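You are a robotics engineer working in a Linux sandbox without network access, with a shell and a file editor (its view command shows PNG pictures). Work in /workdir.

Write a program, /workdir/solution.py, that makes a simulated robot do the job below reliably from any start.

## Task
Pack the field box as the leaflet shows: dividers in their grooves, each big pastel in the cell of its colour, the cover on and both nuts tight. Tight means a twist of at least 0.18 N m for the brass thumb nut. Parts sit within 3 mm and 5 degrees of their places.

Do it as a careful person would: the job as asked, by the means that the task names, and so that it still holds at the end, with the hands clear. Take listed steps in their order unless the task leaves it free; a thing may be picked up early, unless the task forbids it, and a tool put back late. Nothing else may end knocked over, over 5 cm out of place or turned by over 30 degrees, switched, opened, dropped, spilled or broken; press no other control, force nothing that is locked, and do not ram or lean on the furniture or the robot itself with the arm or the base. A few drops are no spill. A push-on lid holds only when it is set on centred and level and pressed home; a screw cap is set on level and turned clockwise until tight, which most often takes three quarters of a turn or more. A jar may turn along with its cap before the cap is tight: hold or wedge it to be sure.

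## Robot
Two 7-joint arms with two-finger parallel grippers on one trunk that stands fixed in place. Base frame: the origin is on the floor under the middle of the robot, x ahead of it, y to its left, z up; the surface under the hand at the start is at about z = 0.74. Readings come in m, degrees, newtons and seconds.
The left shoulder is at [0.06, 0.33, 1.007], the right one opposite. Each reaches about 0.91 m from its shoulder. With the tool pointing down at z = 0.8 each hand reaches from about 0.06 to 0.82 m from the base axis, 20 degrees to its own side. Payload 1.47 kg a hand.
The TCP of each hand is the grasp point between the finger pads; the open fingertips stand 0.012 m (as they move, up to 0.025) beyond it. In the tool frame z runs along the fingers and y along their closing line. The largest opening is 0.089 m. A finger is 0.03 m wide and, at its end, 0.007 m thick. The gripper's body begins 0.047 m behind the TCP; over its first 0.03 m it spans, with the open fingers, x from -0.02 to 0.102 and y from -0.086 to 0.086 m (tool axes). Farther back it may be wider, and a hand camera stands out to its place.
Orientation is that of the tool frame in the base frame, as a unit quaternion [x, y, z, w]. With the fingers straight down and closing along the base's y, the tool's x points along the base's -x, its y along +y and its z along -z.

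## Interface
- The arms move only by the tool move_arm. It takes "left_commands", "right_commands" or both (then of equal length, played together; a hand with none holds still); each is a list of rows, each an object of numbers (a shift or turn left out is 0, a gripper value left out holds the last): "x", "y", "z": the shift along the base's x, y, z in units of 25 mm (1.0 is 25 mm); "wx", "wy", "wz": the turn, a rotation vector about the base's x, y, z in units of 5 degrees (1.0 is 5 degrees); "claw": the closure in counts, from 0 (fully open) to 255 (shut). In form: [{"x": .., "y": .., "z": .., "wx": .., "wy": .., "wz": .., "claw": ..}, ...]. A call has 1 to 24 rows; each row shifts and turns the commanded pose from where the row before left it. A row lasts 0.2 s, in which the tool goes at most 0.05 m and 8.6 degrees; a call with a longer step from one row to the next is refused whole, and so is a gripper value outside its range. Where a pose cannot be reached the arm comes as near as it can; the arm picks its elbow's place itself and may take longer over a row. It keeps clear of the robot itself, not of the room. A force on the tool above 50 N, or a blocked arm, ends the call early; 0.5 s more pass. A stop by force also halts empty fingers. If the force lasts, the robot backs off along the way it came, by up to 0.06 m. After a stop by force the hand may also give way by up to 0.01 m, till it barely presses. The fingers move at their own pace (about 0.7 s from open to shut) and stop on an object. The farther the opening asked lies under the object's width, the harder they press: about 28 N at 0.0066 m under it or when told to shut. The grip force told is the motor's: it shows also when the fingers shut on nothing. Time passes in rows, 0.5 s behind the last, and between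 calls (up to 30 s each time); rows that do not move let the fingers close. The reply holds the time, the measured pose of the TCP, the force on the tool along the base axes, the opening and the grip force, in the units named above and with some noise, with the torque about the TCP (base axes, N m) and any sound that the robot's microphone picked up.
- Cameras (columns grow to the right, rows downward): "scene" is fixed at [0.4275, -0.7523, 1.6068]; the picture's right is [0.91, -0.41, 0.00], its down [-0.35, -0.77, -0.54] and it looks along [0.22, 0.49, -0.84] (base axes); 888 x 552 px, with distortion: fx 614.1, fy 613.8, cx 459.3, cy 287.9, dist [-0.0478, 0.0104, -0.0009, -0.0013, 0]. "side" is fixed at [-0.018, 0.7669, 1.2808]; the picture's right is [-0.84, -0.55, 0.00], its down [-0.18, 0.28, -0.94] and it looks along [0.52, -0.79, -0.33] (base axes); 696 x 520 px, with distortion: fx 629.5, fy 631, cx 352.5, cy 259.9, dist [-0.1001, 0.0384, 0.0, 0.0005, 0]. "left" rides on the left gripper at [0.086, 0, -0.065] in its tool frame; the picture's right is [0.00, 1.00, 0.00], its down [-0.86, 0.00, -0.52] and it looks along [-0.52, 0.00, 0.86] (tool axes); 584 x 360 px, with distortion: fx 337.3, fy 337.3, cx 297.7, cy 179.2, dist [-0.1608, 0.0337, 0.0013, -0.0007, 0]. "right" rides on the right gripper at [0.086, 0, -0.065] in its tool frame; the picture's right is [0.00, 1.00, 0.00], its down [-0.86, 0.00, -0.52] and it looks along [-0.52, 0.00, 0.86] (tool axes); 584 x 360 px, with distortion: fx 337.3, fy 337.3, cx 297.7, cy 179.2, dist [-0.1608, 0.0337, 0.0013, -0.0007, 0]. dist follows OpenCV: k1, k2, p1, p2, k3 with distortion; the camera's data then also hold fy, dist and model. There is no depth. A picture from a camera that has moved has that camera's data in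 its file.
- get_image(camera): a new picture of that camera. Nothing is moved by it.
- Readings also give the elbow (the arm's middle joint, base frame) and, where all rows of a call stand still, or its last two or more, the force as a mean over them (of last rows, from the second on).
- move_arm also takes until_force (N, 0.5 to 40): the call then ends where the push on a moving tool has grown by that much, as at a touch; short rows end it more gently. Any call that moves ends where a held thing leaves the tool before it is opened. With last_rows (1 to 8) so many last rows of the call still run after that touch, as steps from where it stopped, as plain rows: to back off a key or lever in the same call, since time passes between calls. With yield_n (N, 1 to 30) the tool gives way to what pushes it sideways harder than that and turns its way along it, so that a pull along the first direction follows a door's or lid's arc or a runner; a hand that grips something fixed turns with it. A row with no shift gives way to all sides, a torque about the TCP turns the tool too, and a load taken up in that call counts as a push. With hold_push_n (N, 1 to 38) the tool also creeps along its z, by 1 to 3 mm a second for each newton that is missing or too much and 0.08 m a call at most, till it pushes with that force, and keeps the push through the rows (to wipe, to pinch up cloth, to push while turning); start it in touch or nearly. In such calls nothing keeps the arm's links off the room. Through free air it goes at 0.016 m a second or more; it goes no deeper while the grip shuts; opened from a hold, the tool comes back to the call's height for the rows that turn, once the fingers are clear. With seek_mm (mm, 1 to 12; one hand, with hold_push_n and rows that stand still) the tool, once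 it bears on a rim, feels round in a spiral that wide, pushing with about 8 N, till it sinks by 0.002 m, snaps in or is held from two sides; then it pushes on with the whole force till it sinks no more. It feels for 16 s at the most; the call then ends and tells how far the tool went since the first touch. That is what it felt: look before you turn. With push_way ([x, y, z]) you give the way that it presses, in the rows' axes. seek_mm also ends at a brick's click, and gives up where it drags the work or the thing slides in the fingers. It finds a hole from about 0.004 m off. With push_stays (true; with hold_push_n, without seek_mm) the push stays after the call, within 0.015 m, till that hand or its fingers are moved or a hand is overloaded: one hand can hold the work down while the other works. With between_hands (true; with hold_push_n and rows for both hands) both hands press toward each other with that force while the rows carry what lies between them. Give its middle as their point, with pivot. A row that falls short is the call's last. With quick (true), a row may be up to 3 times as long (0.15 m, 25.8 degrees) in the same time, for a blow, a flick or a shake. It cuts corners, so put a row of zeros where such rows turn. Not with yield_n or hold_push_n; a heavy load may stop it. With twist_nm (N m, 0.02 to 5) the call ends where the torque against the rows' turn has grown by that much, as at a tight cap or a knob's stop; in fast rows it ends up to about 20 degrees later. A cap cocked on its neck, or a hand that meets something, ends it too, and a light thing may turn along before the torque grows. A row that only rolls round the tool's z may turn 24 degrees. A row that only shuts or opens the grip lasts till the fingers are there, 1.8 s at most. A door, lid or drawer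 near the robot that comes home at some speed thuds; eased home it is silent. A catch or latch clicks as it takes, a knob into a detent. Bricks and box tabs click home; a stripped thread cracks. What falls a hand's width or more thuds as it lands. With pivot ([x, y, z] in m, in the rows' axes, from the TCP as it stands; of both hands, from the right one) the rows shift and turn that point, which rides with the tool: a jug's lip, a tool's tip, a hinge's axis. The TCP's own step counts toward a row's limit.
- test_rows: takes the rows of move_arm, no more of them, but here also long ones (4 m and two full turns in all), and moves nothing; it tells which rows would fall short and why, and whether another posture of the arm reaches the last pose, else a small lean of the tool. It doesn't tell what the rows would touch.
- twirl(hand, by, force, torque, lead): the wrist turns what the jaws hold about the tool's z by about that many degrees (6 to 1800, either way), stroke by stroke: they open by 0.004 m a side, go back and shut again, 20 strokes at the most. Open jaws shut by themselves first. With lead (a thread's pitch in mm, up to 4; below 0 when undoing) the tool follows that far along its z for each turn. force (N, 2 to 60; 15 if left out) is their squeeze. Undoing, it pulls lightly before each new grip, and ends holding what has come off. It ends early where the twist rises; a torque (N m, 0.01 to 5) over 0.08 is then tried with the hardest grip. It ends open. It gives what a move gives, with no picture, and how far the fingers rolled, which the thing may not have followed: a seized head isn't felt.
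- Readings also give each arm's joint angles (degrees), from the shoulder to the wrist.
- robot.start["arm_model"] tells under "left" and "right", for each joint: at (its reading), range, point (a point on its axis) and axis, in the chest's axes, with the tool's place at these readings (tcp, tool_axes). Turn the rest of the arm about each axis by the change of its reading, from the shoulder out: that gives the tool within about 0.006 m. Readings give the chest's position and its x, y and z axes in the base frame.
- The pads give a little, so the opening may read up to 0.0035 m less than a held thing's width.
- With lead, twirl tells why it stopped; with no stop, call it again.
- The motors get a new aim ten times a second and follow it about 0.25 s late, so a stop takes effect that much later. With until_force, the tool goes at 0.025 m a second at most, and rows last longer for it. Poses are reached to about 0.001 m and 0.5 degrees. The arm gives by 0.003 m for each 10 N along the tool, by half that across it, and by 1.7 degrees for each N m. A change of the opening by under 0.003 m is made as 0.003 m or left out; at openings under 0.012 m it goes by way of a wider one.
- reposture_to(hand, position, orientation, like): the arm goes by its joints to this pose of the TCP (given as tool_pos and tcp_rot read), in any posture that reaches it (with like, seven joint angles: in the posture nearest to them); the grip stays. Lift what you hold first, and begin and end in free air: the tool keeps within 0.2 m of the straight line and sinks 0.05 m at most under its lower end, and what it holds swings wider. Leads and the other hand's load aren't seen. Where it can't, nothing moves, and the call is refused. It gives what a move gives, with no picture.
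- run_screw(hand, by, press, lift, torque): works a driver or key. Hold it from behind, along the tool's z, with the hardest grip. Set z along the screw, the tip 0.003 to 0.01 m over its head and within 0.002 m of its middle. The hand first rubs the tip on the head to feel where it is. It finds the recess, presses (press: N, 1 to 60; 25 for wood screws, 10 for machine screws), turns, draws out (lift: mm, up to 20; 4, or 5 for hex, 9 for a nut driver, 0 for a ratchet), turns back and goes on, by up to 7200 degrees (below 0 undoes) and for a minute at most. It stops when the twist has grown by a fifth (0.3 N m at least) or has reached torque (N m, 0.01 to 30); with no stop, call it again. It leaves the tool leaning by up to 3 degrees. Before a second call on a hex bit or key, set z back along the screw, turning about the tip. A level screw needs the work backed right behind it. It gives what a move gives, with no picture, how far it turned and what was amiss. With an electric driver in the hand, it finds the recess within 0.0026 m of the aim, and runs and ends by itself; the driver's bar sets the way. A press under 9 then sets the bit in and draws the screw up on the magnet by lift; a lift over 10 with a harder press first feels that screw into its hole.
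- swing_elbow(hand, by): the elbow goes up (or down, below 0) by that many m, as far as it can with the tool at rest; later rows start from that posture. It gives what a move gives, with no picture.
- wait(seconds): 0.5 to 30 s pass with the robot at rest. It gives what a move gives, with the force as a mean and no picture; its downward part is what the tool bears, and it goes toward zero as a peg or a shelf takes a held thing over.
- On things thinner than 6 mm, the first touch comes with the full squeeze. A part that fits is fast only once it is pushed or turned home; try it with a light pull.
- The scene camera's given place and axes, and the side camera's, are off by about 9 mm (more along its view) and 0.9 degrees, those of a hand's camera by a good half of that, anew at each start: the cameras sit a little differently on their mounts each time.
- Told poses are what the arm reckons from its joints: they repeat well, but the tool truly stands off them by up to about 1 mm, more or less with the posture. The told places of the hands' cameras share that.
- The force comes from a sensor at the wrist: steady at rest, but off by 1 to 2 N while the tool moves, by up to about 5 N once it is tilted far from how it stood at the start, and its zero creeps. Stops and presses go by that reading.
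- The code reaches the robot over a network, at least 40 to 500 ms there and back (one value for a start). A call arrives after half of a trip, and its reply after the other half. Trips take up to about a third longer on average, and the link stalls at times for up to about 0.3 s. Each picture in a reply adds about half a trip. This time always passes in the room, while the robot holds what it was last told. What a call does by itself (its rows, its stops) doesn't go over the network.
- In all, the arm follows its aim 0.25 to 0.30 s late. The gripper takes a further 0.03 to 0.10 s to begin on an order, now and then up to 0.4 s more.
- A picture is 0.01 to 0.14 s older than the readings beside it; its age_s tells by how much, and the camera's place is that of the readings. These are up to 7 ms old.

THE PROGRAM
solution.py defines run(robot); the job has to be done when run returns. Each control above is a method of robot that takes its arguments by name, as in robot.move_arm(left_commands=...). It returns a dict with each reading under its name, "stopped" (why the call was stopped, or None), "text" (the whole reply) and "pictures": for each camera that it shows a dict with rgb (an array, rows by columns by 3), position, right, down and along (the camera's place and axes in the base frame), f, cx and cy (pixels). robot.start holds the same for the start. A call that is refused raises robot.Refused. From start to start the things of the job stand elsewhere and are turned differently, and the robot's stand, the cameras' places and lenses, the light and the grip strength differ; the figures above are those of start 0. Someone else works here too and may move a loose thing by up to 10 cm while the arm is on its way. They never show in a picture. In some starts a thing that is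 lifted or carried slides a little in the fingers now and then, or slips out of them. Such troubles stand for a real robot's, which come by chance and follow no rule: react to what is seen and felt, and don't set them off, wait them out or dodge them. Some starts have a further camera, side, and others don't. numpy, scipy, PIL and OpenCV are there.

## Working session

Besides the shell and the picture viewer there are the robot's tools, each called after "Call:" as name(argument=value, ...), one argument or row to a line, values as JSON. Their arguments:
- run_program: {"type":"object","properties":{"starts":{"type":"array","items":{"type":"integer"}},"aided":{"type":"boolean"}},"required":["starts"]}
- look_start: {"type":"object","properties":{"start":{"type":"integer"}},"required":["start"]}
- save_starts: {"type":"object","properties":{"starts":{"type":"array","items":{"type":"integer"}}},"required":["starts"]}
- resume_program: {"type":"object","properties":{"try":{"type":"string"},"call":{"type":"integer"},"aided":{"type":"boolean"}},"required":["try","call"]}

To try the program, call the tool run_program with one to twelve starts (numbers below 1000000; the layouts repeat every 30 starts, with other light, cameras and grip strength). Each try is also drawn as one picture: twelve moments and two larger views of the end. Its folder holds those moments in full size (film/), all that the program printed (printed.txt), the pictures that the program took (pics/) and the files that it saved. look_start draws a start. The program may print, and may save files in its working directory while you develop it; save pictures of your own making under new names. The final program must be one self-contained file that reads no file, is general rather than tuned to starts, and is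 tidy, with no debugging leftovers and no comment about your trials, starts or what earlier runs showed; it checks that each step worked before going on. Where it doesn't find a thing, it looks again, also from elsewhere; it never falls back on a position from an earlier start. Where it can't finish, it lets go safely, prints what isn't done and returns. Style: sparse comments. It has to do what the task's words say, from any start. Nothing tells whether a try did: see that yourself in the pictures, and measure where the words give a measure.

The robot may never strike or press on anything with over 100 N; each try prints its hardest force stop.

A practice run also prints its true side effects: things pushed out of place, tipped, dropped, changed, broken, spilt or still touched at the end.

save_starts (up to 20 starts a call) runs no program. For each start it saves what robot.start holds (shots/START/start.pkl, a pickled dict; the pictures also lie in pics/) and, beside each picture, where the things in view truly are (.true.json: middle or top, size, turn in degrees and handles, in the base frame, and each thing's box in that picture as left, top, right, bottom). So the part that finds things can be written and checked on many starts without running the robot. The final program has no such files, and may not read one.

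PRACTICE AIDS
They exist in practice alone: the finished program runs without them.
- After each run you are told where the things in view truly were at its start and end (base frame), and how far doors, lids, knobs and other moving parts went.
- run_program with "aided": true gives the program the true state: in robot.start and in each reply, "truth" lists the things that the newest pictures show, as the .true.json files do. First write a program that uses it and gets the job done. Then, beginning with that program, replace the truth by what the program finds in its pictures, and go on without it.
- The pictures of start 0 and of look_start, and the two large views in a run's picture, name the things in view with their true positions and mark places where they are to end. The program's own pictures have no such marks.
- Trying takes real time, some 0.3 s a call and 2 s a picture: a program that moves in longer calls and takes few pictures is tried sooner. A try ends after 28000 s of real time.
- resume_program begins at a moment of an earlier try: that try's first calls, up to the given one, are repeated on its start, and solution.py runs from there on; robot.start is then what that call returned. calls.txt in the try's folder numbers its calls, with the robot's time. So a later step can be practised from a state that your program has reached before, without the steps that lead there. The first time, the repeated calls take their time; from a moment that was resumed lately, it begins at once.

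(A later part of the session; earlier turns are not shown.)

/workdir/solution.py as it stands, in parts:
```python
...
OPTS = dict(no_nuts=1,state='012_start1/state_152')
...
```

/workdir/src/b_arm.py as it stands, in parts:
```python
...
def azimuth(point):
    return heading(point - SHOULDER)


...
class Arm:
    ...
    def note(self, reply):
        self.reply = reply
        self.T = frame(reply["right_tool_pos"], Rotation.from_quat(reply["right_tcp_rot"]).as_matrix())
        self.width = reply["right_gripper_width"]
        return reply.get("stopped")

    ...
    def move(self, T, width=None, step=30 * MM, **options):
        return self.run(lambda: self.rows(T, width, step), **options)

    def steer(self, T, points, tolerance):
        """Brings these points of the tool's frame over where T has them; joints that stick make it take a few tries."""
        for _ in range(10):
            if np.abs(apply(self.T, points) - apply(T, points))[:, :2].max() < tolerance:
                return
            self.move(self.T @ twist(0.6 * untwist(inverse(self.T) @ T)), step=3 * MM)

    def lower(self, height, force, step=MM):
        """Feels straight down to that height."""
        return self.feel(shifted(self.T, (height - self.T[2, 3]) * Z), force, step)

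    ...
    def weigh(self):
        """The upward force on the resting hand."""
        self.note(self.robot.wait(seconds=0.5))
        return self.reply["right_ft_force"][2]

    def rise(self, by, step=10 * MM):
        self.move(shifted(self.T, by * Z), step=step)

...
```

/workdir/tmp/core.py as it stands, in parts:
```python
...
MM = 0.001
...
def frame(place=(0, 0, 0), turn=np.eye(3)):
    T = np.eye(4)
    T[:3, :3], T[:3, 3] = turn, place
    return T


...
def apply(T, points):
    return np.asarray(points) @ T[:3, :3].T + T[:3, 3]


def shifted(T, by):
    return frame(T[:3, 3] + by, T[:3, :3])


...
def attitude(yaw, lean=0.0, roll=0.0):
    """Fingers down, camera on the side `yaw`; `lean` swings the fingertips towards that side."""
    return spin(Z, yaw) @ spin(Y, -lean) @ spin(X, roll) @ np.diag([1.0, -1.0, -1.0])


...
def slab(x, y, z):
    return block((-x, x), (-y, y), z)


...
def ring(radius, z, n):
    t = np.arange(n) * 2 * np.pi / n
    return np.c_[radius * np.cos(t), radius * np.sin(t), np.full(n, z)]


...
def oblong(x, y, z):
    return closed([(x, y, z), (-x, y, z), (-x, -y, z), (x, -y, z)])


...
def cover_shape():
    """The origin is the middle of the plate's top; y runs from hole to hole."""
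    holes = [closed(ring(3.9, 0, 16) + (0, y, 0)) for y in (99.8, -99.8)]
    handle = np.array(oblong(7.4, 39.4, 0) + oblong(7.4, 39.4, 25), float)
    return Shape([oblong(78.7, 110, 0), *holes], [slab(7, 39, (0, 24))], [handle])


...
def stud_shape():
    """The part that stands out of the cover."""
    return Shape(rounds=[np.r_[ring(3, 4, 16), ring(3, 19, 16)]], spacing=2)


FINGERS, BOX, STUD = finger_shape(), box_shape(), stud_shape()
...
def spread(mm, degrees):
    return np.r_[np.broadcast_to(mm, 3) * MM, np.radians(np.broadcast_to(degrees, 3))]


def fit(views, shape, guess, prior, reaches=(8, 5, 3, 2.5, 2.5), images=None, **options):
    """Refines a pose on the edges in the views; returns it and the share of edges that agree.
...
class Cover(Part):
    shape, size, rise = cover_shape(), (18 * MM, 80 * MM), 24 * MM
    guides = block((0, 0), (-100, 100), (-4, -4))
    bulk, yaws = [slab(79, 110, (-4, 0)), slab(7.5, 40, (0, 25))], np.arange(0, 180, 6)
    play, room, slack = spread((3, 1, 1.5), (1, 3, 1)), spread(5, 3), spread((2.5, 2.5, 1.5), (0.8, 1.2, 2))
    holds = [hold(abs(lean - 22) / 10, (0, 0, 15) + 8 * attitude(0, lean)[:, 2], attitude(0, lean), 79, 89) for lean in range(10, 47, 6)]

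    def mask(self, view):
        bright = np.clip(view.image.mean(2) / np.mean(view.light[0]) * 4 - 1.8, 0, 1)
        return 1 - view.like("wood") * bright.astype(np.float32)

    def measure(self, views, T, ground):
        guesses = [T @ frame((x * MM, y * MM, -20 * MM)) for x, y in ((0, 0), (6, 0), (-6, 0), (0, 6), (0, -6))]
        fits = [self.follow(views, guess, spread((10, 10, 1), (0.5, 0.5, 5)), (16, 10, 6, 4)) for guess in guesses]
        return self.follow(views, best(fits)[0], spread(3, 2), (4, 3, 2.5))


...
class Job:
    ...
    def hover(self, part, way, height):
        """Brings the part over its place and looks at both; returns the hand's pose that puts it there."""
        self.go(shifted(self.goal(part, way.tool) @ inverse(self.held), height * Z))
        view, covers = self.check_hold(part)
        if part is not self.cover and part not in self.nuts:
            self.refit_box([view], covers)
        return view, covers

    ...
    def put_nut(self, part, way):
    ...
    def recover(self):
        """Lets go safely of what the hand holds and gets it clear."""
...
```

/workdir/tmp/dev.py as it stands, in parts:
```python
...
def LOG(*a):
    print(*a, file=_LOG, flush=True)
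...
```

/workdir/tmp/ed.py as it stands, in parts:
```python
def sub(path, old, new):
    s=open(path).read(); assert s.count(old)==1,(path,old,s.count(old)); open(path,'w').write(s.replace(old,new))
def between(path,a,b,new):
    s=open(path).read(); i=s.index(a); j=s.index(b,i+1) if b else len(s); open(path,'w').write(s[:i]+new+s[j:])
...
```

```bash
cd /workdir && cat src/g_job.py; cat tmp/dev.py; cat tmp/build.sh; cat tmp/ed.py
```

```text
# ---------------------------------------------------------------- the job

def spiral(count, pitch):
    """Offsets to try one after another, the smallest first."""
    steps = np.arange(count)
    return pitch * np.sqrt(steps)[:, None] * np.c_[np.cos(2.4 * steps), np.sin(2.4 * steps), 0 * steps]


class Job:
    def __init__(self, robot):
        self.robot, self.arm = robot, Arm(robot)
        self.mount, self.light, self.box = MOUNT, (128.0, 1.0), None
        self.load = None
        self.long = [Divider("long divider", frame(turn=spin(Z, 90)), (-74.5, 0), 88.8, (-44, 0, 44), 0, 60)]
        self.shorts = [Divider("short divider", frame(y * MM * Y), (-37, y + 15), 72.6, (0,), -25, 50) for y in (44, 0, -44)]
        self.pastels = [Pastel(colour, None) for colour in PAINTS]
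        self.cover = Cover("cover", frame(4 * MM * Z))
        self.nuts = [Nut("nut", frame((0, y * MM, 11.5 * MM))) for y in (-100, 100)]
        self.parts = [self.cover, *self.pastels, *self.long, *self.shorts, *self.nuts]

    # ---- moving and looking

    @property
    def safe_height(self):
        return 0.95 if self.box is None else self.box[2, 3] + 66 * MM

    def go(self, T, width=None):
        """Travels to a pose over the top of everything."""
        if self.arm.T[2, 3] < self.safe_height - 3 * MM:
            self.arm.rise(self.safe_height - self.arm.T[2, 3], 15 * MM)
        over = shifted(T, max(self.safe_height - T[2, 3], 0) * Z)
        self.arm.move(over, width)
        if over[2, 3] > T[2, 3] + MM:
            self.arm.move(T, step=15 * MM)

    def view(self):
        picture = self.robot.get_image(camera="right")["pictures"]["right"]
        return View(picture, self.arm.width, self.mount, self.light)

    def look(self, point, distance, yaw, lean, aside=0.0):
        T = outlook(np.asarray(point, float), distance, yaw, lean, aside)
        self.go(shifted(T, max(self.safe_height - T[2, 3], 0) * Z), OPEN)
        return self.view()

    def overview(self, x, ys):
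        return [self.look((x, y, 0.74), 0.42, 0, 31) for y in ys]

    def stereo(self, T):
        """Two views of a pose, one from each side of its x axis."""
        side = azimuth(T[:3, 3])
        yaw = side + wrapped(heading(T[:3, 1]) - 90 - side, 180)
        return [self.look(T[:3, 3], 0.185, yaw, 12, aside) for aside in (-0.07, 0.07)]

    # ---- the box

    def find_box(self, views, centre, radius):
        found = []
        for view in views:
            level = view.image.mean(2)
            dark = np.clip(2.2 - 2.4 * level / np.percentile(level, 65), 0, 1).astype(np.float32)
            found += view.scan(dark, centre, radius, (0.16, 0.22), np.arange(-45, 46, 3), border=12 * MM)
        score, T = max(found, key=lambda f: f[0])
        if score < 0.3:
            raise Trouble("the box is not in sight")
        guesses = [T @ frame((x * MM, y * MM, 0)) for x in (-10, 0, 10) for y in (-24, -12, 0, 12, 24)]
        return best(fit(views, BOX, guess, spread((10, 10, 4), (0.01, 0.01, 4)), (12, 8, 5, 3)) for guess in guesses)[0]

    def settle_in(self, x, ys):
        """Finds the box, calibrates the hand camera on it and reads the colours of its cells."""
        wide = self.overview(x, ys)
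        self.mount = mount_from_fingers(wide)
        for view in wide:
            view.mount = self.mount
        self.box = self.find_box(wide, np.array([x, np.mean(ys), 0.784]), 0.5)
        close = [self.look(self.box[:3, 3], 0.23, 0, 28)]
        self.box = self.find_box(close, self.box[:3, 3], 0.2)
        close += [self.look(self.box[:3, 3], 0.2, yaw, lean) for yaw, lean in ((80, 15), (135, 10), (0, 5), (-90, 15), (-125, 15))]
        self.mount, self.box, agreement = calibrate(wide + close, self.box)
        if agreement < 0.78:
            raise Trouble("the box does not look as it should")

        def colours(views, bounds):
            points = apply(self.box, grid_on(bounds, (30, 30, 2)))
            return np.concatenate([view.colours(points) for view in views])

        white = np.median(colours(wide, block((-210, -95), (-370, 370), (-33, -33))), 0)
        table = np.median(tint_of(colours(wide, block((-300, -225), (-370, 370), (-44, -44))) / white), 0)
        self.light = white, np.clip(TABLE_TINT / np.linalg.norm(table), 0.7, 1.5)
        smudges = []
        for cell in CELLS:
            tints = self.light[1] * tint_of(colours(close[:1], slab(14, 7, (-25, -25)) + cell) / white)
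            smudges.append(tints.mean(0))
        misfit = np.linalg.norm(np.array(list(PAINTS.values()))[:, None] - 1.3 * np.array(smudges), axis=2)
        for pastel, cell in zip(self.pastels, linear_sum_assignment(misfit ** 2)[1]):
            pastel.target = frame(CELLS[cell] + (FLOOR + pastel.rise) * Z)
        self.pastels.sort(key=lambda pastel: tuple(-pastel.target[:2, 3]))
        for view in wide:
            view.light = self.light
        self.sight_all(wide)

    def refit_box(self, views, covers=()):
        box, agreement = fit(views, BOX, self.box, spread((3, 3, 0.5), (0.001, 0.001, 1)), (7, 4, 2.5, 2.5), covers=covers)
        if agreement < 0.4:
            raise Trouble("the box is not where it was")
        self.box = box

    def ground(self, points):
        return np.array([self.box[2, 3] + (BOARD if within(self.box, PACKING_BOARD, point) else TABLE) for point in points])

    def solids(self, skip=None):
        solids = [(self.box, bounds) for bounds in (PACKING_BOARD, BATTENS, *WALLS, *STUDS)]
        for part in self.parts:
            if part.pose is not None:
                solids += part.solids()[len(part.bulk) * (part is skip):]
        return solids

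    # ---- finding the parts

    def sight(self, part, views, centre, radius):
        """Seeks the part near a place and measures its pose; tells whether it is there."""
        others = [(T, bounds) for other in self.parts if other is not part and other.pose is not None
                  for T, bounds in other.solids()[-1 if other is self.cover else 0:]]
        centre = np.r_[centre[:2], self.box[2, 3] + BOARD + part.rise]
        found = [f for view, mask in zip(views, part.masks(views)) for f in view.scan(mask, centre, radius, part.size, part.yaws, 8)]
        results, least = [], 0.35
        for score, T in sorted(found, key=lambda f: -f[0]):
            place = T[:3, 3]
            if (score < least or len(results) == 4 or within(self.box, BATTENS, place, -5 * MM)
                    or apply(inverse(self.box), place)[0] > PACKING_BOARD[1, 0] + 5 * MM
                    or any(within(*other, place, 4 * MM) for other in others)):
                continue
            T, agreement = part.measure(views, T, self.ground)
            results.append((score * agreement ** 2, agreement, T))
            least = max(least, 0.8 * score * agreement)
        _, agreement, T = max(results, key=lambda r: r[0], default=(0, 0, None))
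        if agreement < part.least:
            return False
        part.pose = T
        return True

    def sight_all(self, views):
        loose = [part for part in self.parts if not part.done]
        for part in loose:
            part.pose = None
        for part in loose:
            self.sight(part, views, apply(self.box, (-0.1, 0, 0)), 0.55)

    def locate(self, part):
        """Measures the part from close by, seeking it from afar when it is not where it was."""
        x, y = self.box[:2, 3]
        searches = [(x - 0.1, (y - 0.3, y, y + 0.27)), (x - 0.2, (y + 0.2, y - 0.1, y - 0.4)), (x - 0.04, (y - 0.4, y - 0.15, y + 0.15))]
        for _ in range(7):
            if part.pose is None and searches:
                self.sight_all(self.overview(*searches.pop(0)))
            if part.pose is None:
                continue
            before = part.pose
            views = self.stereo(before)
            if not self.sight(part, views, before[:3, 3], 0.04) and not self.sight(part, views, before[:3, 3], 0.15):
                part.pose = None
            elif apart(before, part.pose) < 20 * MM:
                for other in self.pastels + self.nuts:
                    if other is not part and not other.done and other.pose is not None and apart(other.pose, part.pose) < 85 * MM:
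                        self.sight(other, views, other.pose[:3, 3], 0.04)
                return views
        raise Trouble("it is not in sight")

    def in_place(self, part):
        """Looks whether the part sits at its place."""
        views = self.stereo(self.box @ part.target)
        if isinstance(part, (Divider, Pastel)):
            self.refit_box(views)
        target = self.box @ part.target
        T, agreement = part.at(views, target, covers=[(self.box, WALLS + GRID * isinstance(part, Pastel))])
        part.pose = T if agreement > 0.45 else None
        return agreement > 0.45 and (np.abs(untwist(inverse(target) @ T)) < part.slack).all()

    # ---- taking a part

    def goal(self, part, tool):
        """The pose of the part at its place that suits a hand holding it like this."""
        poses = [turned(self.box @ part.target, flip) for flip in part.flips]
        poses = [T for T in poses if reachable(T @ tool) and reachable(shifted(T @ tool, 25 * MM * Z))]
        return min(poses, key=lambda T: abs(swivel(T @ tool) + 20), default=None)

    def choose(self, part):
        """The best grasp that has room; one that can't go to the part's place serves to lay it out."""
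        near = [(T, b) for T, b in self.solids(part) + [(self.box, CRADLES)] if within(T, b, part.pose[:3, 3], 0.13)]
        relief, options = Relief(self.box, near), []
        for pose, way in part.grasps():
            T = pose @ way.tool
            if T[2, 2] < -0.4:
                options.append((way.cost + abs(wrapped(heading(T[:3, 0]) - azimuth(T[:3, 3]))) / 300, T, way))
        fallback = None
        for cost, T, way in sorted(options, key=lambda option: option[0]):
            if fallback and cost > fallback[0] + 4:
                break
            if not reachable(T) or not reachable(T @ frame(-50 * MM * Z)) or relief.room(T, way.opening, way.width) < 0.8 * MM:
                continue
            if way.final and self.goal(part, way.tool) is not None:
                return T, way
            fallback = fallback or (cost, T, way._replace(final=False))
        if not fallback:
            raise Trouble("the fingers have no room round it")
        return fallback[1:]

    def take(self, part):
        arm = self.arm
        self.locate(part)
        T, way = self.choose(part)
        self.go(T @ frame(-50 * MM * Z), way.opening)
        seen, agreement = part.follow([self.view()], part.pose, spread((4, 4, 0.01), (0.01, 0.01, 3)), (10, 6, 4, 2.5))
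        if agreement < 0.4 or apart(seen, part.pose) > 3 * MM:
            raise Trouble("it has moved")
        arm.feel(T @ frame(-8 * MM * Z), 6, 5 * MM)
        if arm.feel(T, 3, 1.5 * MM):
            if apart(arm.T, T) > 3.5 * MM:
                raise Trouble("the fingers met something")
            arm.rise(MM)
        arm.grip(0)
        if abs(arm.width - way.width + MM) > 3.5 * MM:
            arm.grip(way.opening)
            raise Trouble("the fingers did not close on it")
        arm.holding, self.load = arm.width, (part, way)
        pose = T @ inverse(way.tool)
        self.held = inverse(arm.T) @ pose
        if way.final:
            self.held = frame(self.held[:3, 3] * (1, 0, 1), bend(self.held[:3, 1], inverse(way.tool)[:3, 1]) @ self.held[:3, :3])
        if isinstance(part, Divider) and part.home is None:
            part.home = pose
        arm.rise(14 * MM, 4 * MM)
        return way

    def check_hold(self, part):
        """Measures how the part lies in the fingers now."""
        view = self.view()
        T, agreement = part.in_hand(view, view.tool @ self.held)
        if agreement < 0.25:
            raise Trouble("it does not lie in the fingers as it should")
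        self.held = inverse(view.tool) @ T
        return view, [(T, part.bulk)]

    def release(self, opening):
        part, _ = self.load
        part.pose, self.load = self.arm.T @ self.held, None
        self.arm.grip(opening)
        self.arm.move(self.arm.T @ frame(-28 * MM * Z), step=7 * MM)

    def lay_out(self):
        """Sets the held part down on a free spot of the board, as level as the hand allows."""
        part, way = self.load
        relief = Relief(self.box, self.solids(part) + [(self.box, CRADLES)])
        spots = apply(self.box, grid_on(block((-175, -95), (-330, 330), (-33, -33)), (9, 45, 2))[::2])
        spots = spots[relief.heights(spots, 38 * MM) < spots[:, 2] + MM]
        spots = sorted(spots, key=lambda spot: np.linalg.norm(spot - self.arm.T[:3, 3]))
        level = Rotation.from_matrix(part.levelling(self.arm.T @ self.held)).as_rotvec(degrees=True)
        for share, spot, yaw in itertools.product(np.linspace(1, 0, 11), spots[::3], (90, -90, 60, -60, 0, 120, -120)):
            turn = spin(level, share) @ self.arm.T[:3, :3]
            turn = spin(Z, azimuth(spot) + yaw + 90 - heading(turn[:, 1])) @ turn
            if turn[2, 0] < -0.52 or turn[2, 2] > -0.5:
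                continue
            T = frame(spot - turn @ self.held[:3, 3], turn)
            T[2, 3] += spot[2] - apply(T @ self.held, part.shape.points)[:, 2].min()
            room = relief.room(T, way.opening, way.width)
            if room > -6 * MM and reachable(T) and reachable(shifted(T, 70 * MM * Z)):
                T = shifted(T, max(-room, 0) * Z)
                self.go(shifted(T, 12 * MM * Z))
                self.arm.feel(shifted(T, -4 * MM * Z))
                return self.release(way.opening)
        raise Trouble("there is no free spot to set it down")

    # ---- putting the parts in place

    def hover(self, part, way, height):
        """Brings the part over its place and looks at both; returns the hand's pose that puts it there."""
        self.go(shifted(self.goal(part, way.tool) @ inverse(self.held), height * Z))
        view, covers = self.check_hold(part)
        if part is not self.cover and part not in self.nuts:
            self.refit_box([view], covers)
        return view, covers

    def sink(self, part, way, entry, offsets):
        """Lowers the part to its place; where it meets a rim it is lifted a little and tried at the next offset."""
        arm = self.arm
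        goal = self.goal(part, way.tool) @ inverse(self.held)
        for offset in offsets:
            T = shifted(goal, goal[:3, :3] @ offset * (1, 1, 0) + (entry + 2 * MM) * Z)
            arm.move(T, step=3 * MM)
            arm.steer(T, apply(self.held, part.guides), 0.3 * MM)
            free = arm.weigh()
            if arm.lower(T[2, 3] - 5 * MM, 2, 0.9 * MM) or arm.weigh() > free + 0.8:
                arm.rise(4 * MM, 2 * MM)
                continue
            arm.lower(goal[2, 3] - 5 * MM, 3)
            entry = arm.T[2, 3] - goal[2, 3]
            if entry < 2 * MM:
                return True
        return False

    def square(self, part, way):
        """Presses the divider down on the top of the box, which levels it and tells how deep it is held."""
        T = self.goal(part, way.tool) @ inverse(self.held)
        T = frame(apply(self.box, np.r_[part.rest, 0]) * (1, 1, 0) + (T[2, 3] + 25 * MM) * Z, T[:3, :3])
        self.go(shifted(T, 14 * MM * Z))
        if not self.arm.lower(T[2, 3] - 18 * MM, 9, 2 * MM) or self.arm.T[2, 3] < T[2, 3] - 5 * MM:
            raise Trouble("it does not lie in the fingers as it should")
        pose = self.arm.T @ self.held
        self.held = inverse(self.arm.T) @ frame(np.r_[pose[:2, 3], self.box[2, 3] + 25 * MM], part.levelling(pose) @ pose[:3, :3])

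    def put_divider(self, part, way):
        for offsets in np.split(spiral(12, 0.3 * MM), 4):
            self.square(part, way)
            self.hover(part, way, 33 * MM)
            if self.sink(part, way, 25 * MM, offsets):
                return self.release(14 * MM)
        raise Trouble("it does not go in")

    def in_cell(self, T, width):
        """The pose raised or lowered until the fingers' ribs just clear the dividers."""
        ribs = np.concatenate([grid_on(bounds, (2, 2, 2)) for bounds in hand_blocks(width)[1::3]])
        return shifted(T, (self.box[2, 3] + MM - apply(T, ribs)[:, 2].min()) * Z)

    def put_pastel(self, part, way):
        """The fingers don't reach the cell's floor, so it falls the last bit and is then pinched to the middle."""
        arm = self.arm
        self.hover(part, way, 38 * MM)
        T = self.in_cell(self.goal(part, way.tool) @ inverse(self.held), way.width)
        arm.move(shifted(T, 20 * MM * Z), step=4 * MM)
        if arm.feel(T, 3, 1.5 * MM) and apart(arm.T, T) > 3 * MM:
            raise Trouble("it does not go into its cell")
        for opening in (26 * MM, 12.5 * MM):
            arm.grip(opening)
            arm.weigh()
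        self.release(25 * MM)

    def nudge(self, part):
        """Draws a pastel to the middle of its cell by its back, with the fingertips."""
        arm = self.arm
        way = next(way for way in part.pinches if self.goal(part, way.tool) is not None or way is part.pinches[-1])
        T = self.in_cell(self.box @ part.target @ way.tool, way.width)
        start = shifted(T, self.box[:3, 0] * (inverse(self.box @ part.target) @ part.pose)[0, 3])
        self.go(shifted(start, 12 * MM * Z), way.opening)
        for _ in range(4):
            early = arm.feel(start, 2.5) and arm.T[2, 3] > T[2, 3] + 1.5 * MM
            arm.grip(12.5 * MM)
            if not early:
                arm.move(shifted(arm.T, T[:3, 3] - start[:3, 3]), step=MM)
                break
            arm.grip(way.opening)
        arm.grip(way.opening)
        arm.rise(20 * MM, 5 * MM)

    def put_cover(self, part, way):
        self.hover(part, way, 28 * MM)
        if not self.sink(part, way, 19 * MM, spiral(16, 0.5 * MM)):
            raise Trouble("it does not go on")
        self.release(OPEN)

    def put_nut(self, part, way):
        arm = self.arm
        view, covers = self.hover(part, way, 38 * MM)
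        stud = frame(apply(self.box, part.target[:3, 3] * (1, 1, 0)))
        stud, agreement = fit([view], STUD, stud, spread((2, 2, 0.01), 0.001), (8, 5, 3, 2.5), covers=covers)
        T = frame(stud[:3, 3] + 19 * MM * Z, attitude(azimuth(stud[:3, 3]) - 20))
        T = shifted(T, 7.5 * MM * Z - T[:3, :3] @ self.held[:3, 3])
        for gap in (8 * MM, 3 * MM):
            arm.move(shifted(T, gap * Z), step=3 * MM)
        arm.feel(shifted(T, -14 * MM * Z))
        self.load = arm.holding = None
        for _ in range(6):
            stopped = arm.note(self.robot.twirl(hand="right", by=720, torque=0.25, lead=1.0))
            if stopped:
                break
            arm.move(frame(np.r_[stud[:2, 3], arm.T[2, 3]], T[:3, :3]), step=2 * MM)
        arm.rise(28 * MM, 7 * MM)

    def recover(self):
        """Lets go safely of what the hand holds and gets it clear."""
        if self.load and self.arm.holding:
            part, way = self.load
            if isinstance(part, (Pastel, Nut)):
                self.lay_out()
            else:
                self.go(shifted(part.pose @ inverse(self.held), 20 * MM * Z))
                self.arm.feel(shifted(part.pose @ inverse(self.held), -2 * MM * Z))
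                self.release(way.opening)
        if self.load:
            self.load[0].pose = self.load = None
        self.arm.rise(max(self.safe_height - self.arm.T[2, 3], 0))

    def pack(self, part, put):
        if self.arm.contorted():
            self.arm.move(shifted(self.arm.T, max(0.95 - self.arm.T[2, 3], 0) * Z))
            self.arm.unfold()
        for _ in range(4):
            way = self.take(part)
            if way.final:
                put(part, way)
                part.done = self.in_place(part)
                for _ in range(3):
                    if isinstance(part, Pastel) and not part.done and part.pose is not None:
                        self.nudge(part)
                        part.done = self.in_place(part)
                return
            self.lay_out()

    def work(self):
        self.arm.park_left()
        self.arm.unfold()
        self.settle_in(0.63, (-0.55, -0.25, 0.05))
        for parts, put in ((self.long, self.put_divider), (self.shorts, self.put_divider), (self.pastels, self.put_pastel),
                           ([self.cover], self.put_cover), (self.nuts, self.put_nut)):
            for _, part in itertools.product(range(4), parts):
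                if not part.done:
                    try:
                        self.pack(part, put)
                    except Trouble as trouble:
                        print(f"{part.name}: {trouble}")
                        self.recover()
            if not all(part.done for part in parts):
                return


def run(robot):
    job = Job(robot)
    job.work()
    print("Not done:", [part.name for part in job.parts if not part.done])


import pickle, time, traceback
T0 = time.time()
_LOG = open('log.txt', 'w')
def LOG(*a):
    print(*a, file=_LOG, flush=True)
def F(T):
    v = untwist(T); return '[%s|%s]' % (' '.join('%.1f' % x for x in v[:3] * 1e3), ' '.join('%.1f' % x for x in np.degrees(v[3:])))
def P(T):
    v = lean_and_yaw(T); return '[%s|%.1f %.1f %.1f]' % (' '.join('%.1f' % x for x in T[:3, 3] * 1e3), v[0], v[1], v[3])
def O(T):
    return 'None' if T is None else '(%s y%.1f p%.1f t%.1f)' % (' '.join('%.1f' % x for x in T[:3, 3] * 1e3), heading(T[:3, 0]), 90 - angle(T[:3, 0], Z), angle(T[:3, 2], Z))
REC = dict(views=[], events=[])
class Proxy:
    def __init__(s, r): s.r = r; s.start = r.start; s.Refused = r.Refused; s.n = 0; s.truth = None
    def __getattr__(s, k):
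        def f(**a):
            s.n += 1; r = getattr(s.r, k)(**a)
            if r.get('truth') and k == 'get_image': s.truth = r['truth']['things'] if isinstance(r['truth'], dict) else r['truth']
            if k == 'get_image':
                p = dict(r['pictures']['right']); p['png'] = cv2.imencode('.png', p.pop('rgb'))[1]
                REC['views'].append(dict(call=s.n, pic=p, truth=s.truth, width=JOB.arm.width)); LOG('      %d view %d' % (s.n, len(REC['views']) - 1))
            elif k not in ('move_arm', 'wait'): LOG('      %d %s %s t=%.0f' % (s.n, k, r.get('stopped'), r.get('time_s', 0)), r['right_tool_pos'], [l for l in r['text'].split('\n') if 'roll' in l or 'strok' in l or 'sound' in l or 'heard' in l], r.get('right_torque'))
            elif r.get('stopped') and 'as was asked' not in r['stopped']: LOG('      %d STOP' % s.n, r['stopped'])
            for l in r.get('text', '').split('\n'):
                if 'sound' in l or 'heard' in l or 'microph' in l: LOG('      %d HEARD' % s.n, l)
            return r
        return f
def truth_of(part):
    tr = [t for t in JOB.robot.truth or [] if part.name in t['name'] and 'yaw' in t]
    if not tr: return ''
    T = JOB.arm.T @ JOB.held if JOB.load and JOB.load[0] is part else part.pose
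    if T is None: return str([(t['centre'], t['yaw'], t['tilt']) for t in tr])
    t = min(tr, key=lambda t: np.linalg.norm(t['centre'] - T[:3, 3]))
    c = T[:3, 3] + T[:3, 2] * (-.0125 if 'div' in part.name else .0105 if 'cover' in part.name else 0)
    off = '' if JOB.load else ' OFF(%s y%.0f)' % (' '.join('%.1f' % x for x in (t['centre'] - apply(JOB.truebox(), part.target[:3, 3])) * 1e3), wrapped(t['yaw'], 90)) if within(JOB.box, BATTENS, t['centre']) else ''
    return off + ' ERR(%s y%.1f tilt%.0f)' % (' '.join('%.1f' % x for x in (c - t['centre']) * 1e3), wrapped(heading(T[:3, 0]) - t['yaw'], 90), t['tilt'])
def wrap(cls, name, post):
    old = getattr(cls, name)
    def f(s, *a, **k):
        try: r = old(s, *a, **k)
        except Trouble as e:
            if not hasattr(e, 'said'): LOG('  !! %s: %s' % (name, e)); e.said = 1
            raise
        post(s, r, *a, **k); return r
    setattr(cls, name, f)
_fit = fit
LAST = [0]
def fit(views, shape, guess, *a, **k):
    T, q = _fit(views, shape, guess, *a, **k); LAST[0] = q
    if shape is STUD: LOG('   stud', F(inverse(guess) @ T), '%.2f' % q)
    return T, q
def _mv(s, r, T, width=None, step=0.03, **o):
    e = s.T[:3, 3] - T[:3, 3]; d = np.degrees(untwist(s.T @ inverse(T))[3:])
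    if o or np.linalg.norm(e) > .0025 or np.abs(d).max() > 1.5:
        LOG('    %d %s %s e %s %s F %s T %s w %.1f %s' % (s.robot.n, 'feel' if o else 'move', P(s.T), np.round(e * 1e3, 1), np.round(d, 1), s.reply['right_ft_force'], s.reply['right_torque'], s.width * 1e3, 'TOUCH' if r else ''), np.int32(s.reply['right_joint angles']) if np.linalg.norm(e) > .0025 and not o else '')
wrap(Arm, 'move', _mv)
wrap(Arm, 'grip', lambda s, r, w: LOG('    %d grip %.1f -> %.1f %s' % (s.robot.n, w * 1e3, s.width * 1e3, s.reply['right_grasp_force'])))
def ev(kind, part, T): REC['events'].append(dict(kind=kind, name=part.name, T=T, view=len(REC['views']) - 1, box=JOB.box))
wrap(Job, 'settle_in', lambda s, r, *a: (LOG('box', O(s.box), 'mount', F(inverse(MOUNT) @ s.mount), s.light, [p.colour for p in s.pastels]), REC.update(mount=s.mount, light=s.light, box=s.box)))
wrap(Job, 'sight_all', lambda s, r, *a: LOG('all', *['%s %s;' % (p.name[:6], O(p.pose)) for p in s.parts if not p.done]))
wrap(Job, 'locate', lambda s, r, p: (LOG('  located', p.name, O(p.pose), truth_of(p)), ev('located', p, p.pose)))
wrap(Job, 'choose', lambda s, r, p: LOG('  chose %.2f' % r[1].cost, P(r[0]), 'rel', P(r[1].tool), r[1][2:], np.int32(s.arm.reply['right_joint angles'])))
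wrap(Job, 'refit_box', lambda s, r, *a: LOG('   box', O(s.box), '%.2f' % LAST[0]))
Q = [0]
for c in (Part, Divider, Pastel, Cover, Nut):
    for n in ('in_hand', 'at'):
        if n in c.__dict__: wrap(c, n, lambda s, r, *a, **k: Q.__setitem__(0, r[1]))
def _st(s, r, T, points, tol): LOG('    %d steered' % s.robot.n, np.round((apply(s.T, points) - apply(T, points))[:, :2].ravel() * 1e3, 1))
wrap(Arm, 'steer', _st)
_ch = Job.check_hold
def check_hold(s, p, *a):
    H = s.held
    try: return _ch(s, p, *a)
    finally: LOG('   held', F(inverse(H) @ s.held), '%.2f' % Q[0], truth_of(p)); ev('held', p, s.arm.T @ s.held)
Job.check_hold = check_hold
wrap(Job, 'in_place', lambda s, r, p: (LOG('  in place', p.name, r, F(inverse(s.box @ p.target) @ p.pose) if p.pose is not None else None, '%.2f' % Q[0], truth_of(p)), ev('placed', p, p.pose)))
for n in ('take', 'lay_out', 'sink', 'recover', 'put_pastel', 'put_nut', 'put_cover', 'put_divider', 'hover'): wrap(Job, n, lambda *a, **k: None)
_pack = Job.pack
def pack(s, part, *a):
    LOG('== %s call %d t=%.0f real=%.0f' % (part.name, s.robot.n, s.arm.reply['time_s'], time.time() - T0))
    pickle.dump(dict(mount=s.mount, light=s.light, box=s.box, order=[p.name for p in s.pastels], parts=[{k: getattr(p, k) for k in ('pose', 'done', 'home', 'target', 'fallen') if hasattr(p, k)} for p in s.parts]), open('state_%d.pkl' % s.robot.n, 'wb'))
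    return _pack(s, part, *a)
Job.pack = pack
_init = Job.__init__
def init(s, r):
    global JOB
    JOB = s; _init(s, r)
    s.truebox = lambda: ([frame(np.r_[t['centre'][:2], .7845], spin(Z, wrapped(t['yaw'], 90))) for t in s.robot.truth if t['name'].endswith('field box')] + [s.box])[0]
    if OPTS.get('no_nuts'): s.put_nut = lambda p, w: (s.hover(p, w, .038), s.lay_out(), setattr(p, 'fake', 1)); old = s.in_place; s.in_place = lambda p: hasattr(p, 'fake') or old(p)
Job.__init__ = init
if OPTS.get('state'):
    def settle_in(s, *a):
        d = pickle.load(open('/workdir/runs/' + OPTS['state'] + '.pkl', 'rb')); s.mount, s.light, s.box = d['mount'], d['light'], d['box']
        for p, q in zip(s.parts, d['parts']): p.__dict__.update(q)
        s.pastels.sort(key=lambda p: d['order'].index(p.name)); REC.update(mount=s.mount, light=s.light, box=s.box); s.robot.n = int(OPTS['state'].split('_')[-1])
    Job.settle_in = settle_in; Arm.park_left = lambda s: None
    _unfold = Arm.unfold; Arm.unfold = lambda s: _unfold(s) if JOB.box is not None else None
_sq = Job.square
def square(s, p, w):
    H = s.held; _sq(s, p, w); LOG('   squared', F(inverse(H) @ s.held))
Job.square = square
wrap(Arm, 'weigh', lambda s, r: LOG('    weigh', r, '%.1f' % (s.T[2, 3] * 1e3)))
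_run = run
def run(robot):
    try: _run(Proxy(robot))
    except Exception: LOG(traceback.format_exc()); print(traceback.format_exc()[-300:])
    finally: LOG('END t=%.0f cpu=%.0f' % (JOB.arm.reply['time_s'], time.process_time()), [p.name for p in JOB.parts if not p.done]); pickle.dump(REC, open('rec.pkl', 'wb'))
#!/bin/bash
# build.sh [dev options] | final
cd /workdir; cat src/[a-z]_*.py > tmp/core.py
if [ "$1" == final ]; then cp tmp/core.py solution.py; else (cat tmp/core.py; echo; echo "OPTS = dict($1)"; cat tmp/dev.py) > solution.py; fi
def sub(path, old, new):
    s=open(path).read(); assert s.count(old)==1,(path,old,s.count(old)); open(path,'w').write(s.replace(old,new))
def between(path,a,b,new):
    s=open(path).read(); i=s.index(a); j=s.index(b,i+1) if b else len(s); open(path,'w').write(s[:i]+new+s[j:])
G,A,C,V,E,P,J=['/workdir/src/'+n+'.py' for n in 'a_geo b_arm c_shapes d_view e_site f_parts g_job'.split()]; D='/workdir/tmp/dev.py'
```

```bash
cd /workdir && ls runs | tail -20 && ls runs/015_start1 && tail -40 runs/015_start1/log.txt && tail -5 runs/015_start1/calls.txt; cat tmp/rec.py; cat tmp/truth.py
```

```text
010_start22
010_start23
010_start25
010_start28
010_start3
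010_start6
010_start9
011_start0
011_start1
011_start10
011_start19
011_start23
011_start5
012_start1
012_start19
012_start2
012_start5
013_start5
014_start1
015_start1
calls.txt
film
film.png
log.txt
pics
printed.txt
rec.pkl
solution.py
state_152.pkl
state_180.pkl
state_208.pkl
state_236.pkl
state_264.pkl
state_292.pkl
state_320.pkl
state_348.pkl
state_410.pkl
state_438.pkl
state_461.pkl
state_480.pkl
all cover None; nut (498.0 -55.0 747.1 y-0.0 p-0.0 t0.0); nut (481.8 -227.2 746.9 y0.0 p-0.0 t0.0);
      450 view 63
      452 view 64
      454 view 65
all cover None; nut (497.8 -55.0 746.3 y-0.0 p-0.0 t0.0); nut (482.0 -227.1 746.2 y-0.0 p-0.0 t0.0);
      456 view 66
      458 view 67
      460 view 68
all cover None; nut (481.5 -226.1 745.3 y-0.0 p-0.0 t0.0); nut (498.0 -54.5 746.6 y-0.0 p-0.0 t0.0);
  !! locate: it is not in sight
== cover call 461 t=780 real=586
      463 view 69
      465 view 70
      467 view 71
all cover None; nut (498.1 -55.1 747.2 y-0.0 p-0.0 t0.0); nut (481.9 -227.1 747.3 y-0.0 p-0.0 t0.0);
      469 view 72
      471 view 73
      473 view 74
all cover None; nut (498.1 -55.2 746.7 y-0.0 p-0.0 t0.0); nut (482.3 -227.2 746.1 y-0.0 p-0.0 t0.0);
      475 view 75
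      477 view 76
      479 view 77
all cover None; nut (495.3 -54.8 749.5 y6.2 p-27.6 t27.6); nut (482.0 -226.5 745.8 y-0.0 p-0.0 t0.0);
  !! locate: it is not in sight
== cover call 480 t=830 real=646
      482 reposture_to None t=835 [0.5803, -0.2501, 0.98] [] [0.03, -0.04, 0.01]
      484 view 78
      486 view 79
      488 view 80
all cover None; nut (498.0 -55.0 746.8 y-0.0 p-0.0 t0.0); nut (481.8 -227.2 747.0 y0.0 p-0.0 t0.0);
      490 view 81
      492 view 82
      494 view 83
all cover None; nut (498.0 -55.4 747.0 y-0.0 p-0.0 t0.0); nut (482.2 -227.2 746.6 y0.0 p-0.0 t0.0);
      496 view 84
      498 view 85
      500 view 86
all cover None; nut (482.1 -226.8 746.4 y-0.0 p0.0 t0.0); nut (498.0 -54.7 747.0 y-0.0 p-0.0 t0.0);
  !! locate: it is not in sight
END t=882 cpu=70 ['cover', 'nut', 'nut']
497 871.9 s move_arm
498 872.0 s get_image
499 875.2 s move_arm
500 875.5 s get_image
501 882.2 s move_arm
import sys,pickle,os
sys.path.insert(0,'/workdir/tmp')
os.system('cat /workdir/src/[a-z]_*.py > /workdir/tmp/core.py')
from core import *
import core
class Rec:
        s.r=pickle.load(open('/workdir/runs/%s/rec.pkl'%path,'rb')); s.events=s.r['events']; s.mount=s.r['mount']; s.light=s.r['light']; s.box=s.r['box']
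    def view(s,i):
        v=s.r['views'][i]; p=dict(v['pic']); p['rgb']=cv2.imdecode(p['png'],1)
        w=View(p,v['width'],s.mount,s.light); w.truth=v['truth']; w.call=v['call']; w.age=p.get('age_s'); return w
def F(T):
    v = untwist(T); return '[%s|%s]' % (' '.join('%5.1f' % x for x in v[:3] * 1e3), ' '.join('%5.1f' % x for x in np.degrees(v[3:])))
def O(T):
    return 'None' if T is None else '(%s y%.1f p%.1f t%.1f)' % (' '.join('%.1f' % x for x in T[:3, 3] * 1e3), heading(T[:3, 0]), 90 - angle(T[:3, 0], Z), angle(T[:3, 2], Z))
def drawn(view,items,scale=2,crop=None):
    im=cv2.resize(np.clip(view.rgb,0,255).astype(np.uint8),None,fx=scale,fy=scale,interpolation=cv2.INTER_CUBIC)
    for shape,T,col in items:
        pts,halves,_=shape.seen_from(apply(inverse(T),view.camera[:3,3]))
        ok=view.shows(apply(T,pts))
        for p,h in zip(pts[ok],halves[ok]):
            a,b=((view.project(apply(T,[p-h*.5,p+h*.5]))+.5)*scale-.5)
            cv2.line(im,tuple(np.int32(a*16)),tuple(np.int32(b*16)),col,1,cv2.LINE_AA,4)
    if crop: im=im[crop[1]*scale:crop[3]*scale,crop[0]*scale:crop[2]*scale]
    return im
def sheet(ims,cols,name):
    h=max(i.shape[0] for i in ims); w=max(i.shape[1] for i in ims)
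    ims=[cv2.copyMakeBorder(i,0,h-i.shape[0],0,w-i.shape[1],cv2.BORDER_CONSTANT) for i in ims]
    while len(ims)%cols: ims.append(ims[0]*0)
    cv2.imwrite('/workdir/tmp/'+name,np.vstack([np.hstack(ims[i:i+cols]) for i in range(0,len(ims),cols)])[...,::-1])
import json,glob,pickle,numpy as np
def truth(s):
    out=[]
    for f in sorted(glob.glob(f'/workdir/shots/{s}/pics/*.true.json')):
        for t in json.load(open(f))['things']:
            if not any(o['name']==t['name'] and o['centre']==t['centre'] for o in out): out.append(t)
    return out
if __name__=='__main__':
  for s in range(30):
    T=truth(s)
    d=pickle.load(open(f'shots/{s}/start.pkl','rb'))
    b=[t for t in T if t['name']=='long divider'][0]
    a=np.radians(b['yaw']+90);R=np.array([[np.cos(a),np.sin(a)],[-np.sin(a),np.cos(a)]])
    def rel(t):
        p=R@(np.array(t['centre'][:2])-b['centre'][:2]);return '(%d,%d,%d|%d,%d)'%(round(p[0]*1e3)-75,round(p[1]*1e3),round((t['centre'][2]-b['centre'][2])*1e3),t['yaw']-b['yaw']-90,t['tilt'])
    print(s,b['centre'],b['yaw'],len(d['pictures']),np.round(d['pictures']['scene']['position'],2),len(T), np.round(d['left_tool_pos'],2),np.round(d['right_tool_pos'],2))
    print('   ',' '.join(t['name'].replace('big ','').replace('brass thumb ','').replace('field box ','')[:3]+rel(t) for t in sorted(T,key=lambda t:t['name']) if t is not b).replace('|0,0','').replace('|-90,0',''))
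```

View /workdir/start0/pics/000_scene.png

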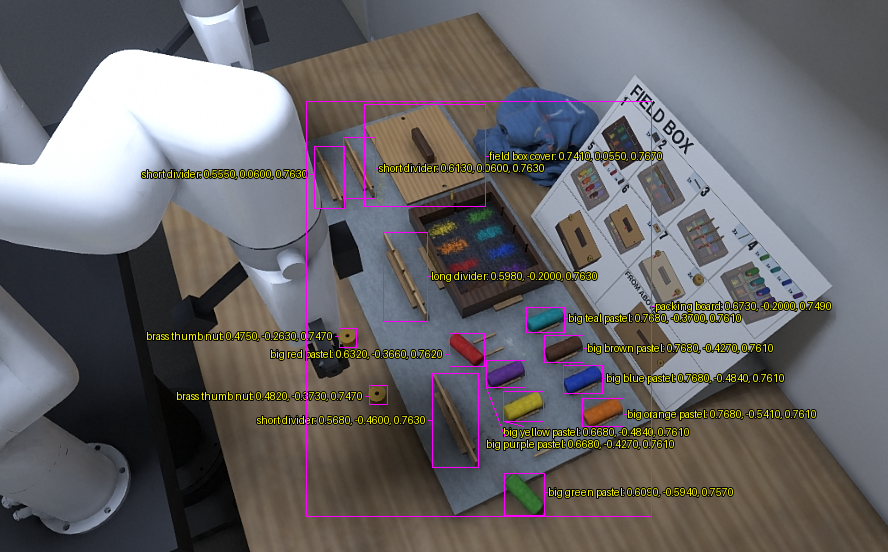

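```bash
cd /workdir && grep -n "== cover call 410" -A32 runs/015_start1/log.txt; grep -h -B3 -A1 "left the tool" runs/0{09,10,11,12,13,14,15}*/log.txt | cut -c1-220 | head -90; ls runs | head -60 | tr '\n' ' '
```

```text
203:== cover call 410 t=683 real=467
204-      412 view 52
205-      414 view 53
206-  located cover (740.6 55.4 756.1 y-0.0 p-0.4 t0.4)  ERR(-0.3 0.4 -0.4 y-0.0 tilt0)
207-  chose 0.00 [737.9 55.4 778.2|-0.0 -21.6 -0.0] rel [-2.9 0.0 22.1|0.0 -22.0 0.0] (0.079, 0.089, True) [ 35  61   2  48 -13  49  43]
208-      417 view 54
209-    418 feel [734.6 55.7 785.2|0.3 -21.4 0.5] e [-0.3  0.3 -0.4] [0.1 0.2 0.5] F [0.3, -0.3, -0.2] T [0.04, 0.01, 0.03] w 88.3  
210-    419 feel [738.0 55.3 778.1|0.1 -21.5 -0.1] e [ 0.1 -0.1 -0.1] [ 0.1  0.2 -0.1] F [0.5, -0.2, 0.0] T [0.03, 0.05, 0.02] w 88.3  
211-    420 grip 0.0 -> 80.0 25.7
212-      425 view 55
213-   held [0.7 0.6 0.1|-0.4 0.6 0.1] 0.78  ERR(0.7 0.8 0.1 y0.0 tilt0)
214-    427 steered [-0.1  0.1  0.3  0.1]
215-    weigh -1.6 831.0
216-    429 feel [727.2 -201.3 825.9|0.3 -22.7 -0.1] e [ 0.3 -0.2 -0.1] [0. 0. 0.] F [0.4, -0.2, -1.8] T [0.04, 0.04, 0.02] w 80.0  
217-    weigh -1.7 826.0
218-    431 feel [727.0 -201.3 811.8|0.3 -22.4 0.2] e [-0.2 -0.1  6.8] [-0.2  0.4  0.3] F [-0.1, -0.1, -0.2] T [0.18, -0.08, 0.05] w 80.0 TOUCH 
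219-    432 grip 88.7 -> 88.7 0.2
220-      436 view 56
221-      438 view 57
222-  in place cover False [-0.1 -0.9 1.9|-0.2 0.5 0.2] 0.77  OFF(-1.0 -1.0 12.5 y0) ERR(0.8 0.5 -0.4 y0.3 tilt0)
223-== cover call 438 t=725 real=520
224-      440 view 58
225-      442 view 59
226-      444 view 60
227-      446 view 61
228-      448 view 62
229-all cover None; nut (498.0 -55.0 747.1 y-0.0 p-0.0 t0.0); nut (481.8 -227.2 746.9 y0.0 p-0.0 t0.0);
230-      450 view 63
231-      452 view 64
232-      454 view 65
233-all cover None; nut (497.8 -55.0 746.3 y-0.0 p-0.0 t0.0); nut (482.0 -227.1 746.2 y-0.0 p-0.0 t0.0);
234-      456 view 66
235-      458 view 67
    421 feel [611.8 70.4 793.6|-0.3 -0.3 90.0] e [-0.6 -0.5 -0.6] [-0.3 -0.3 -0.1] F [-0.4, 0.3, 0.2] T [-0.02, -0.07, -0.02] w 19.6  
    422 feel [612.9 71.0 786.1|-0.0 0.2 90.5] e [ 0.5  0.1 -0.1] [-0.   0.2  0.4] F [0.2, 0.1, 0.0] T [0.01, 0.01, -0.02] w 19.6  
    423 grip 0.0 -> 4.1 25.6
      425 STOP stopped in row 4 (right hand): the held thing left the tool; the commanded pose is now the measured one
  !! move: it left the fingers
--
    29 feel [547.8 -249.2 794.8|-0.1 -0.1 89.8] e [-0.4 -0.3 -0. ] [-0.1 -0.1 -0.3] F [-0.2, 0.5, -0.3] T [-0.07, -0.03, 0.0] w 19.6  
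    30 feel [548.5 -249.0 787.3|-0.1 -0.1 90.4] e [ 0.3 -0.1  0.5] [-0.1 -0.1  0.3] F [0.2, 0.5, -0.2] T [-0.06, 0.04, 0.01] w 19.6  
    31 grip 0.0 -> 4.0 26.1
      34 STOP stopped in row 15 (right hand): the held thing left the tool; the commanded pose is now the measured one
  !! move: it left the fingers
--
    254 feel [505.6 6.9 794.0|-0.3 -0.2 89.8] e [-0.5  0.2 -0.1] [-0.3 -0.2 -0.1] F [0.1, 0.4, 0.3] T [-0.08, 0.03, -0.01] w 19.6  
    255 feel [506.5 6.8 786.6|0.3 0.2 89.9] e [0.4 0.1 0.5] [0.3 0.2 0. ] F [0.0, 0.2, 0.1] T [-0.05, 0.02, -0.01] w 19.6  
    256 grip 0.0 -> 3.9 25.5
      259 STOP stopped in row 9 (right hand): the held thing left the tool; the commanded pose is now the measured one
  !! move: it left the fingers
--
    100 feel [569.1 -481.9 794.7|-0.2 0.0 -90.3] e [ 0.5 -1.   0.5] [-0.2 -0.  -0.5] F [0.6, 0.1, 0.1] T [0.0, 0.1, 0.01] w 19.8  
    101 feel [568.2 -480.9 785.9|0.4 -0.1 -89.8] e [-0.4  0.  -0.3] [ 0.4 -0.1  0. ] F [0.6, 0.1, 0.0] T [-0.01, 0.09, 0.02] w 19.8  
    102 grip 0.0 -> 4.2 25.0
      104 STOP stopped in row 1 (right hand): the held thing left the tool; the commanded pose is now the measured one
  !! move: it left the fingers
--
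    196 feel [554.7 82.5 794.3|-0.2 -0.0 90.2] e [ 0.3 -0.2  0.4] [-0.2 -0.  -0.3] F [0.2, 0.1, -0.6] T [0.0, 0.02, 0.01] w 20.5  
    197 feel [553.4 82.4 785.8|-0.1 0.1 90.6] e [-1.  -0.3 -0.1] [-0.1  0.1  0.1] F [0.4, 0.2, -0.5] T [-0.03, 0.05, 0.0] w 20.5  
    198 grip 0.0 -> 4.2 24.6
      200 STOP stopped in row 4 (right hand): the held thing left the tool; the commanded pose is now the measured one
  !! move: it left the fingers
--
    197 feel [762.3 -177.3 801.9|0.3 -6.1 0.0] e [-0.2  0.3  0. ] [ 0.3 -0.  -0. ] F [0.1, 0.1, -0.1] T [0.0, 0.01, 0.0] w 22.3  
    198 grip 26.0 -> 25.7 0.1
    weigh 2.2 802.4
      200 STOP stopped in row 1 (right hand): the held thing left the tool; the commanded pose is now the measured one
  !! grip: stopped in row 1 (right hand): the held thing left the tool; the commanded pose is now the measured one
      201 STOP stopped in row 2 (right hand): the held thing left the tool; the commanded pose is now the measured one
  !! move: stopped in row 2 (right hand): the held thing left the tool; the commanded pose is now the measured one
Traceback (most recent call last):
--
    ~~~~~~~~^^^^^^^^^^^^^^^^^^^^^^^^^^^^^^^^^^^^^^^^^^^^^^^^^^^^^
  File "solution.py", line 146, in run
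    raise Trouble(stopped)
<run_path>.Trouble: stopped in row 1 (right hand): the held thing left the tool; the commanded pose is now the measured one

--
           ~~~~~~~~^^^^^^^^^^^^^^^^^^^^^^^^^^^^^^^^^^^^^^^^^^^^^^^^^^
  File "solution.py", line 146, in run
    raise Trouble(stopped)
<run_path>.Trouble: stopped in row 2 (right hand): the held thing left the tool; the commanded pose is now the measured one

--
    365 feel [692.9 -266.4 802.4|-0.1 -5.8 0.3] e [0.7 0.3 1.3] [-0.1 -0.  -0.1] F [-0.6, -0.1, 1.6] T [-0.02, 0.02, -0.01] w 22.3  
    366 grip 26.0 -> 26.0 0.0
    weigh 2.4 802.3
      368 STOP stopped in row 1 (right hand): the held thing left the tool; the commanded pose is now the measured one
    369 grip 12.5 -> 13.3 0.1
003_start0 004_start0 005_start0 006_start0 007_start0 008_start0 009_start0 010_start12 010_start14 010_start16 010_start17 010_start2 010_start22 010_start23 010_start25 010_start28 010_start3 010_start6 010_start9 011_start0 011_start1 011_start10 011_start19 011_start23 011_start5 012_start1 012_start19 012_start2 012_start5 013_start5 014_start1 015_start1 grep: runs/010*/log.txt: No such file or directory
```

```bash
cd /workdir && cat > tmp/e1.py <<'EOF'
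from ed import *
sub(C, "oblong(7.4, 39.4, 25), float)", "oblong(7.4, 39.4, 26), float)")
sub(C, "[slab(7, 39, (0, 24))]", "[slab(7, 39, (0, 25))]")
sub(C, "np.r_[ring(3, 4, 16), ring(3, 19, 16)]], spacing=2)", "np.r_[ring(3, 6, 16), ring(3, 19, 16)]], spacing=2)")
sub(P, "(18 * MM, 80 * MM), 24 * MM", "(18 * MM, 80 * MM), 26 * MM")
sub(P, "(-100, 100), (-4, -4))", "(-100, 100), (-6, -6))")
sub(P, "[slab(79, 110, (-4, 0)), slab(7.5, 40, (0, 25))]", "[slab(79, 110, (-6, 0)), slab(7.5, 40, (0, 26))]")
sub(J, 'Cover("cover", frame(4 * MM * Z))', 'Cover("cover", frame(6 * MM * Z))')
sub(J, "y * MM, 11.5 * MM", "y * MM, 13.5 * MM")
between(J, "    def put_nut(", "    def recover(", '''    def put_nut(self, part, way):
        arm = self.arm
        view, covers = self.hover(part, way, 36 * MM)
        stud = frame(apply(self.box, part.target[:3, 3] * (1, 1, 0)))
        stud, agreement = fit([view], STUD, stud, spread((2, 2, 0.01), 0.001), (8, 5, 3, 2.5), covers=covers)
        T = frame(stud[:3, 3] + 26.5 * MM * Z, attitude(azimuth(stud[:3, 3]) - 20))
        T = shifted(T, -T[:3, :3] @ self.held[:3, 3])
        arm.move(shifted(T, 3 * MM * Z), step=3 * MM)
        arm.steer(shifted(T, 3 * MM * Z), self.held[None, :3, 3], 0.3 * MM)
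        arm.weigh()
        arm.lower(T[2, 3] - 16 * MM, 2.5)
        arm.weigh()
        self.load = arm.holding = None
        for _ in range(6):
            stopped = arm.note(self.robot.twirl(hand="right", by=720, torque=0.25, lead=1.0))
            if stopped:
                break
            arm.move(frame(np.r_[stud[:2, 3], arm.T[2, 3]], T[:3, :3]), step=2 * MM)
        arm.rise(28 * MM, 7 * MM)

''')
sub(D, "LOG('      %d %s %s t=%.0f' % (s.n, k, r.get('stopped'), r.get('time_s', 0)), r['right_tool_pos'],", "LOG('      %d %s %s t=%.0f' % (s.n, k, r.get('stopped'), r.get('time_s', 0)), r['right_tool_pos'], r['text'] if k == 'twirl' and OPTS.get('text') else '',")
EOF
cd tmp && python e1.py && cd .. && bash tmp/build.sh "text=1,state='015_start1/state_410'" && sed -n 408,413p runs/015_start1/calls.txt
```

```text
408 681.0 s get_image
409 683.0 s move_arm
410 683.2 s get_image
411 685.8 s move_arm
412 686.0 s get_image
413 688.0 s move_arm
```

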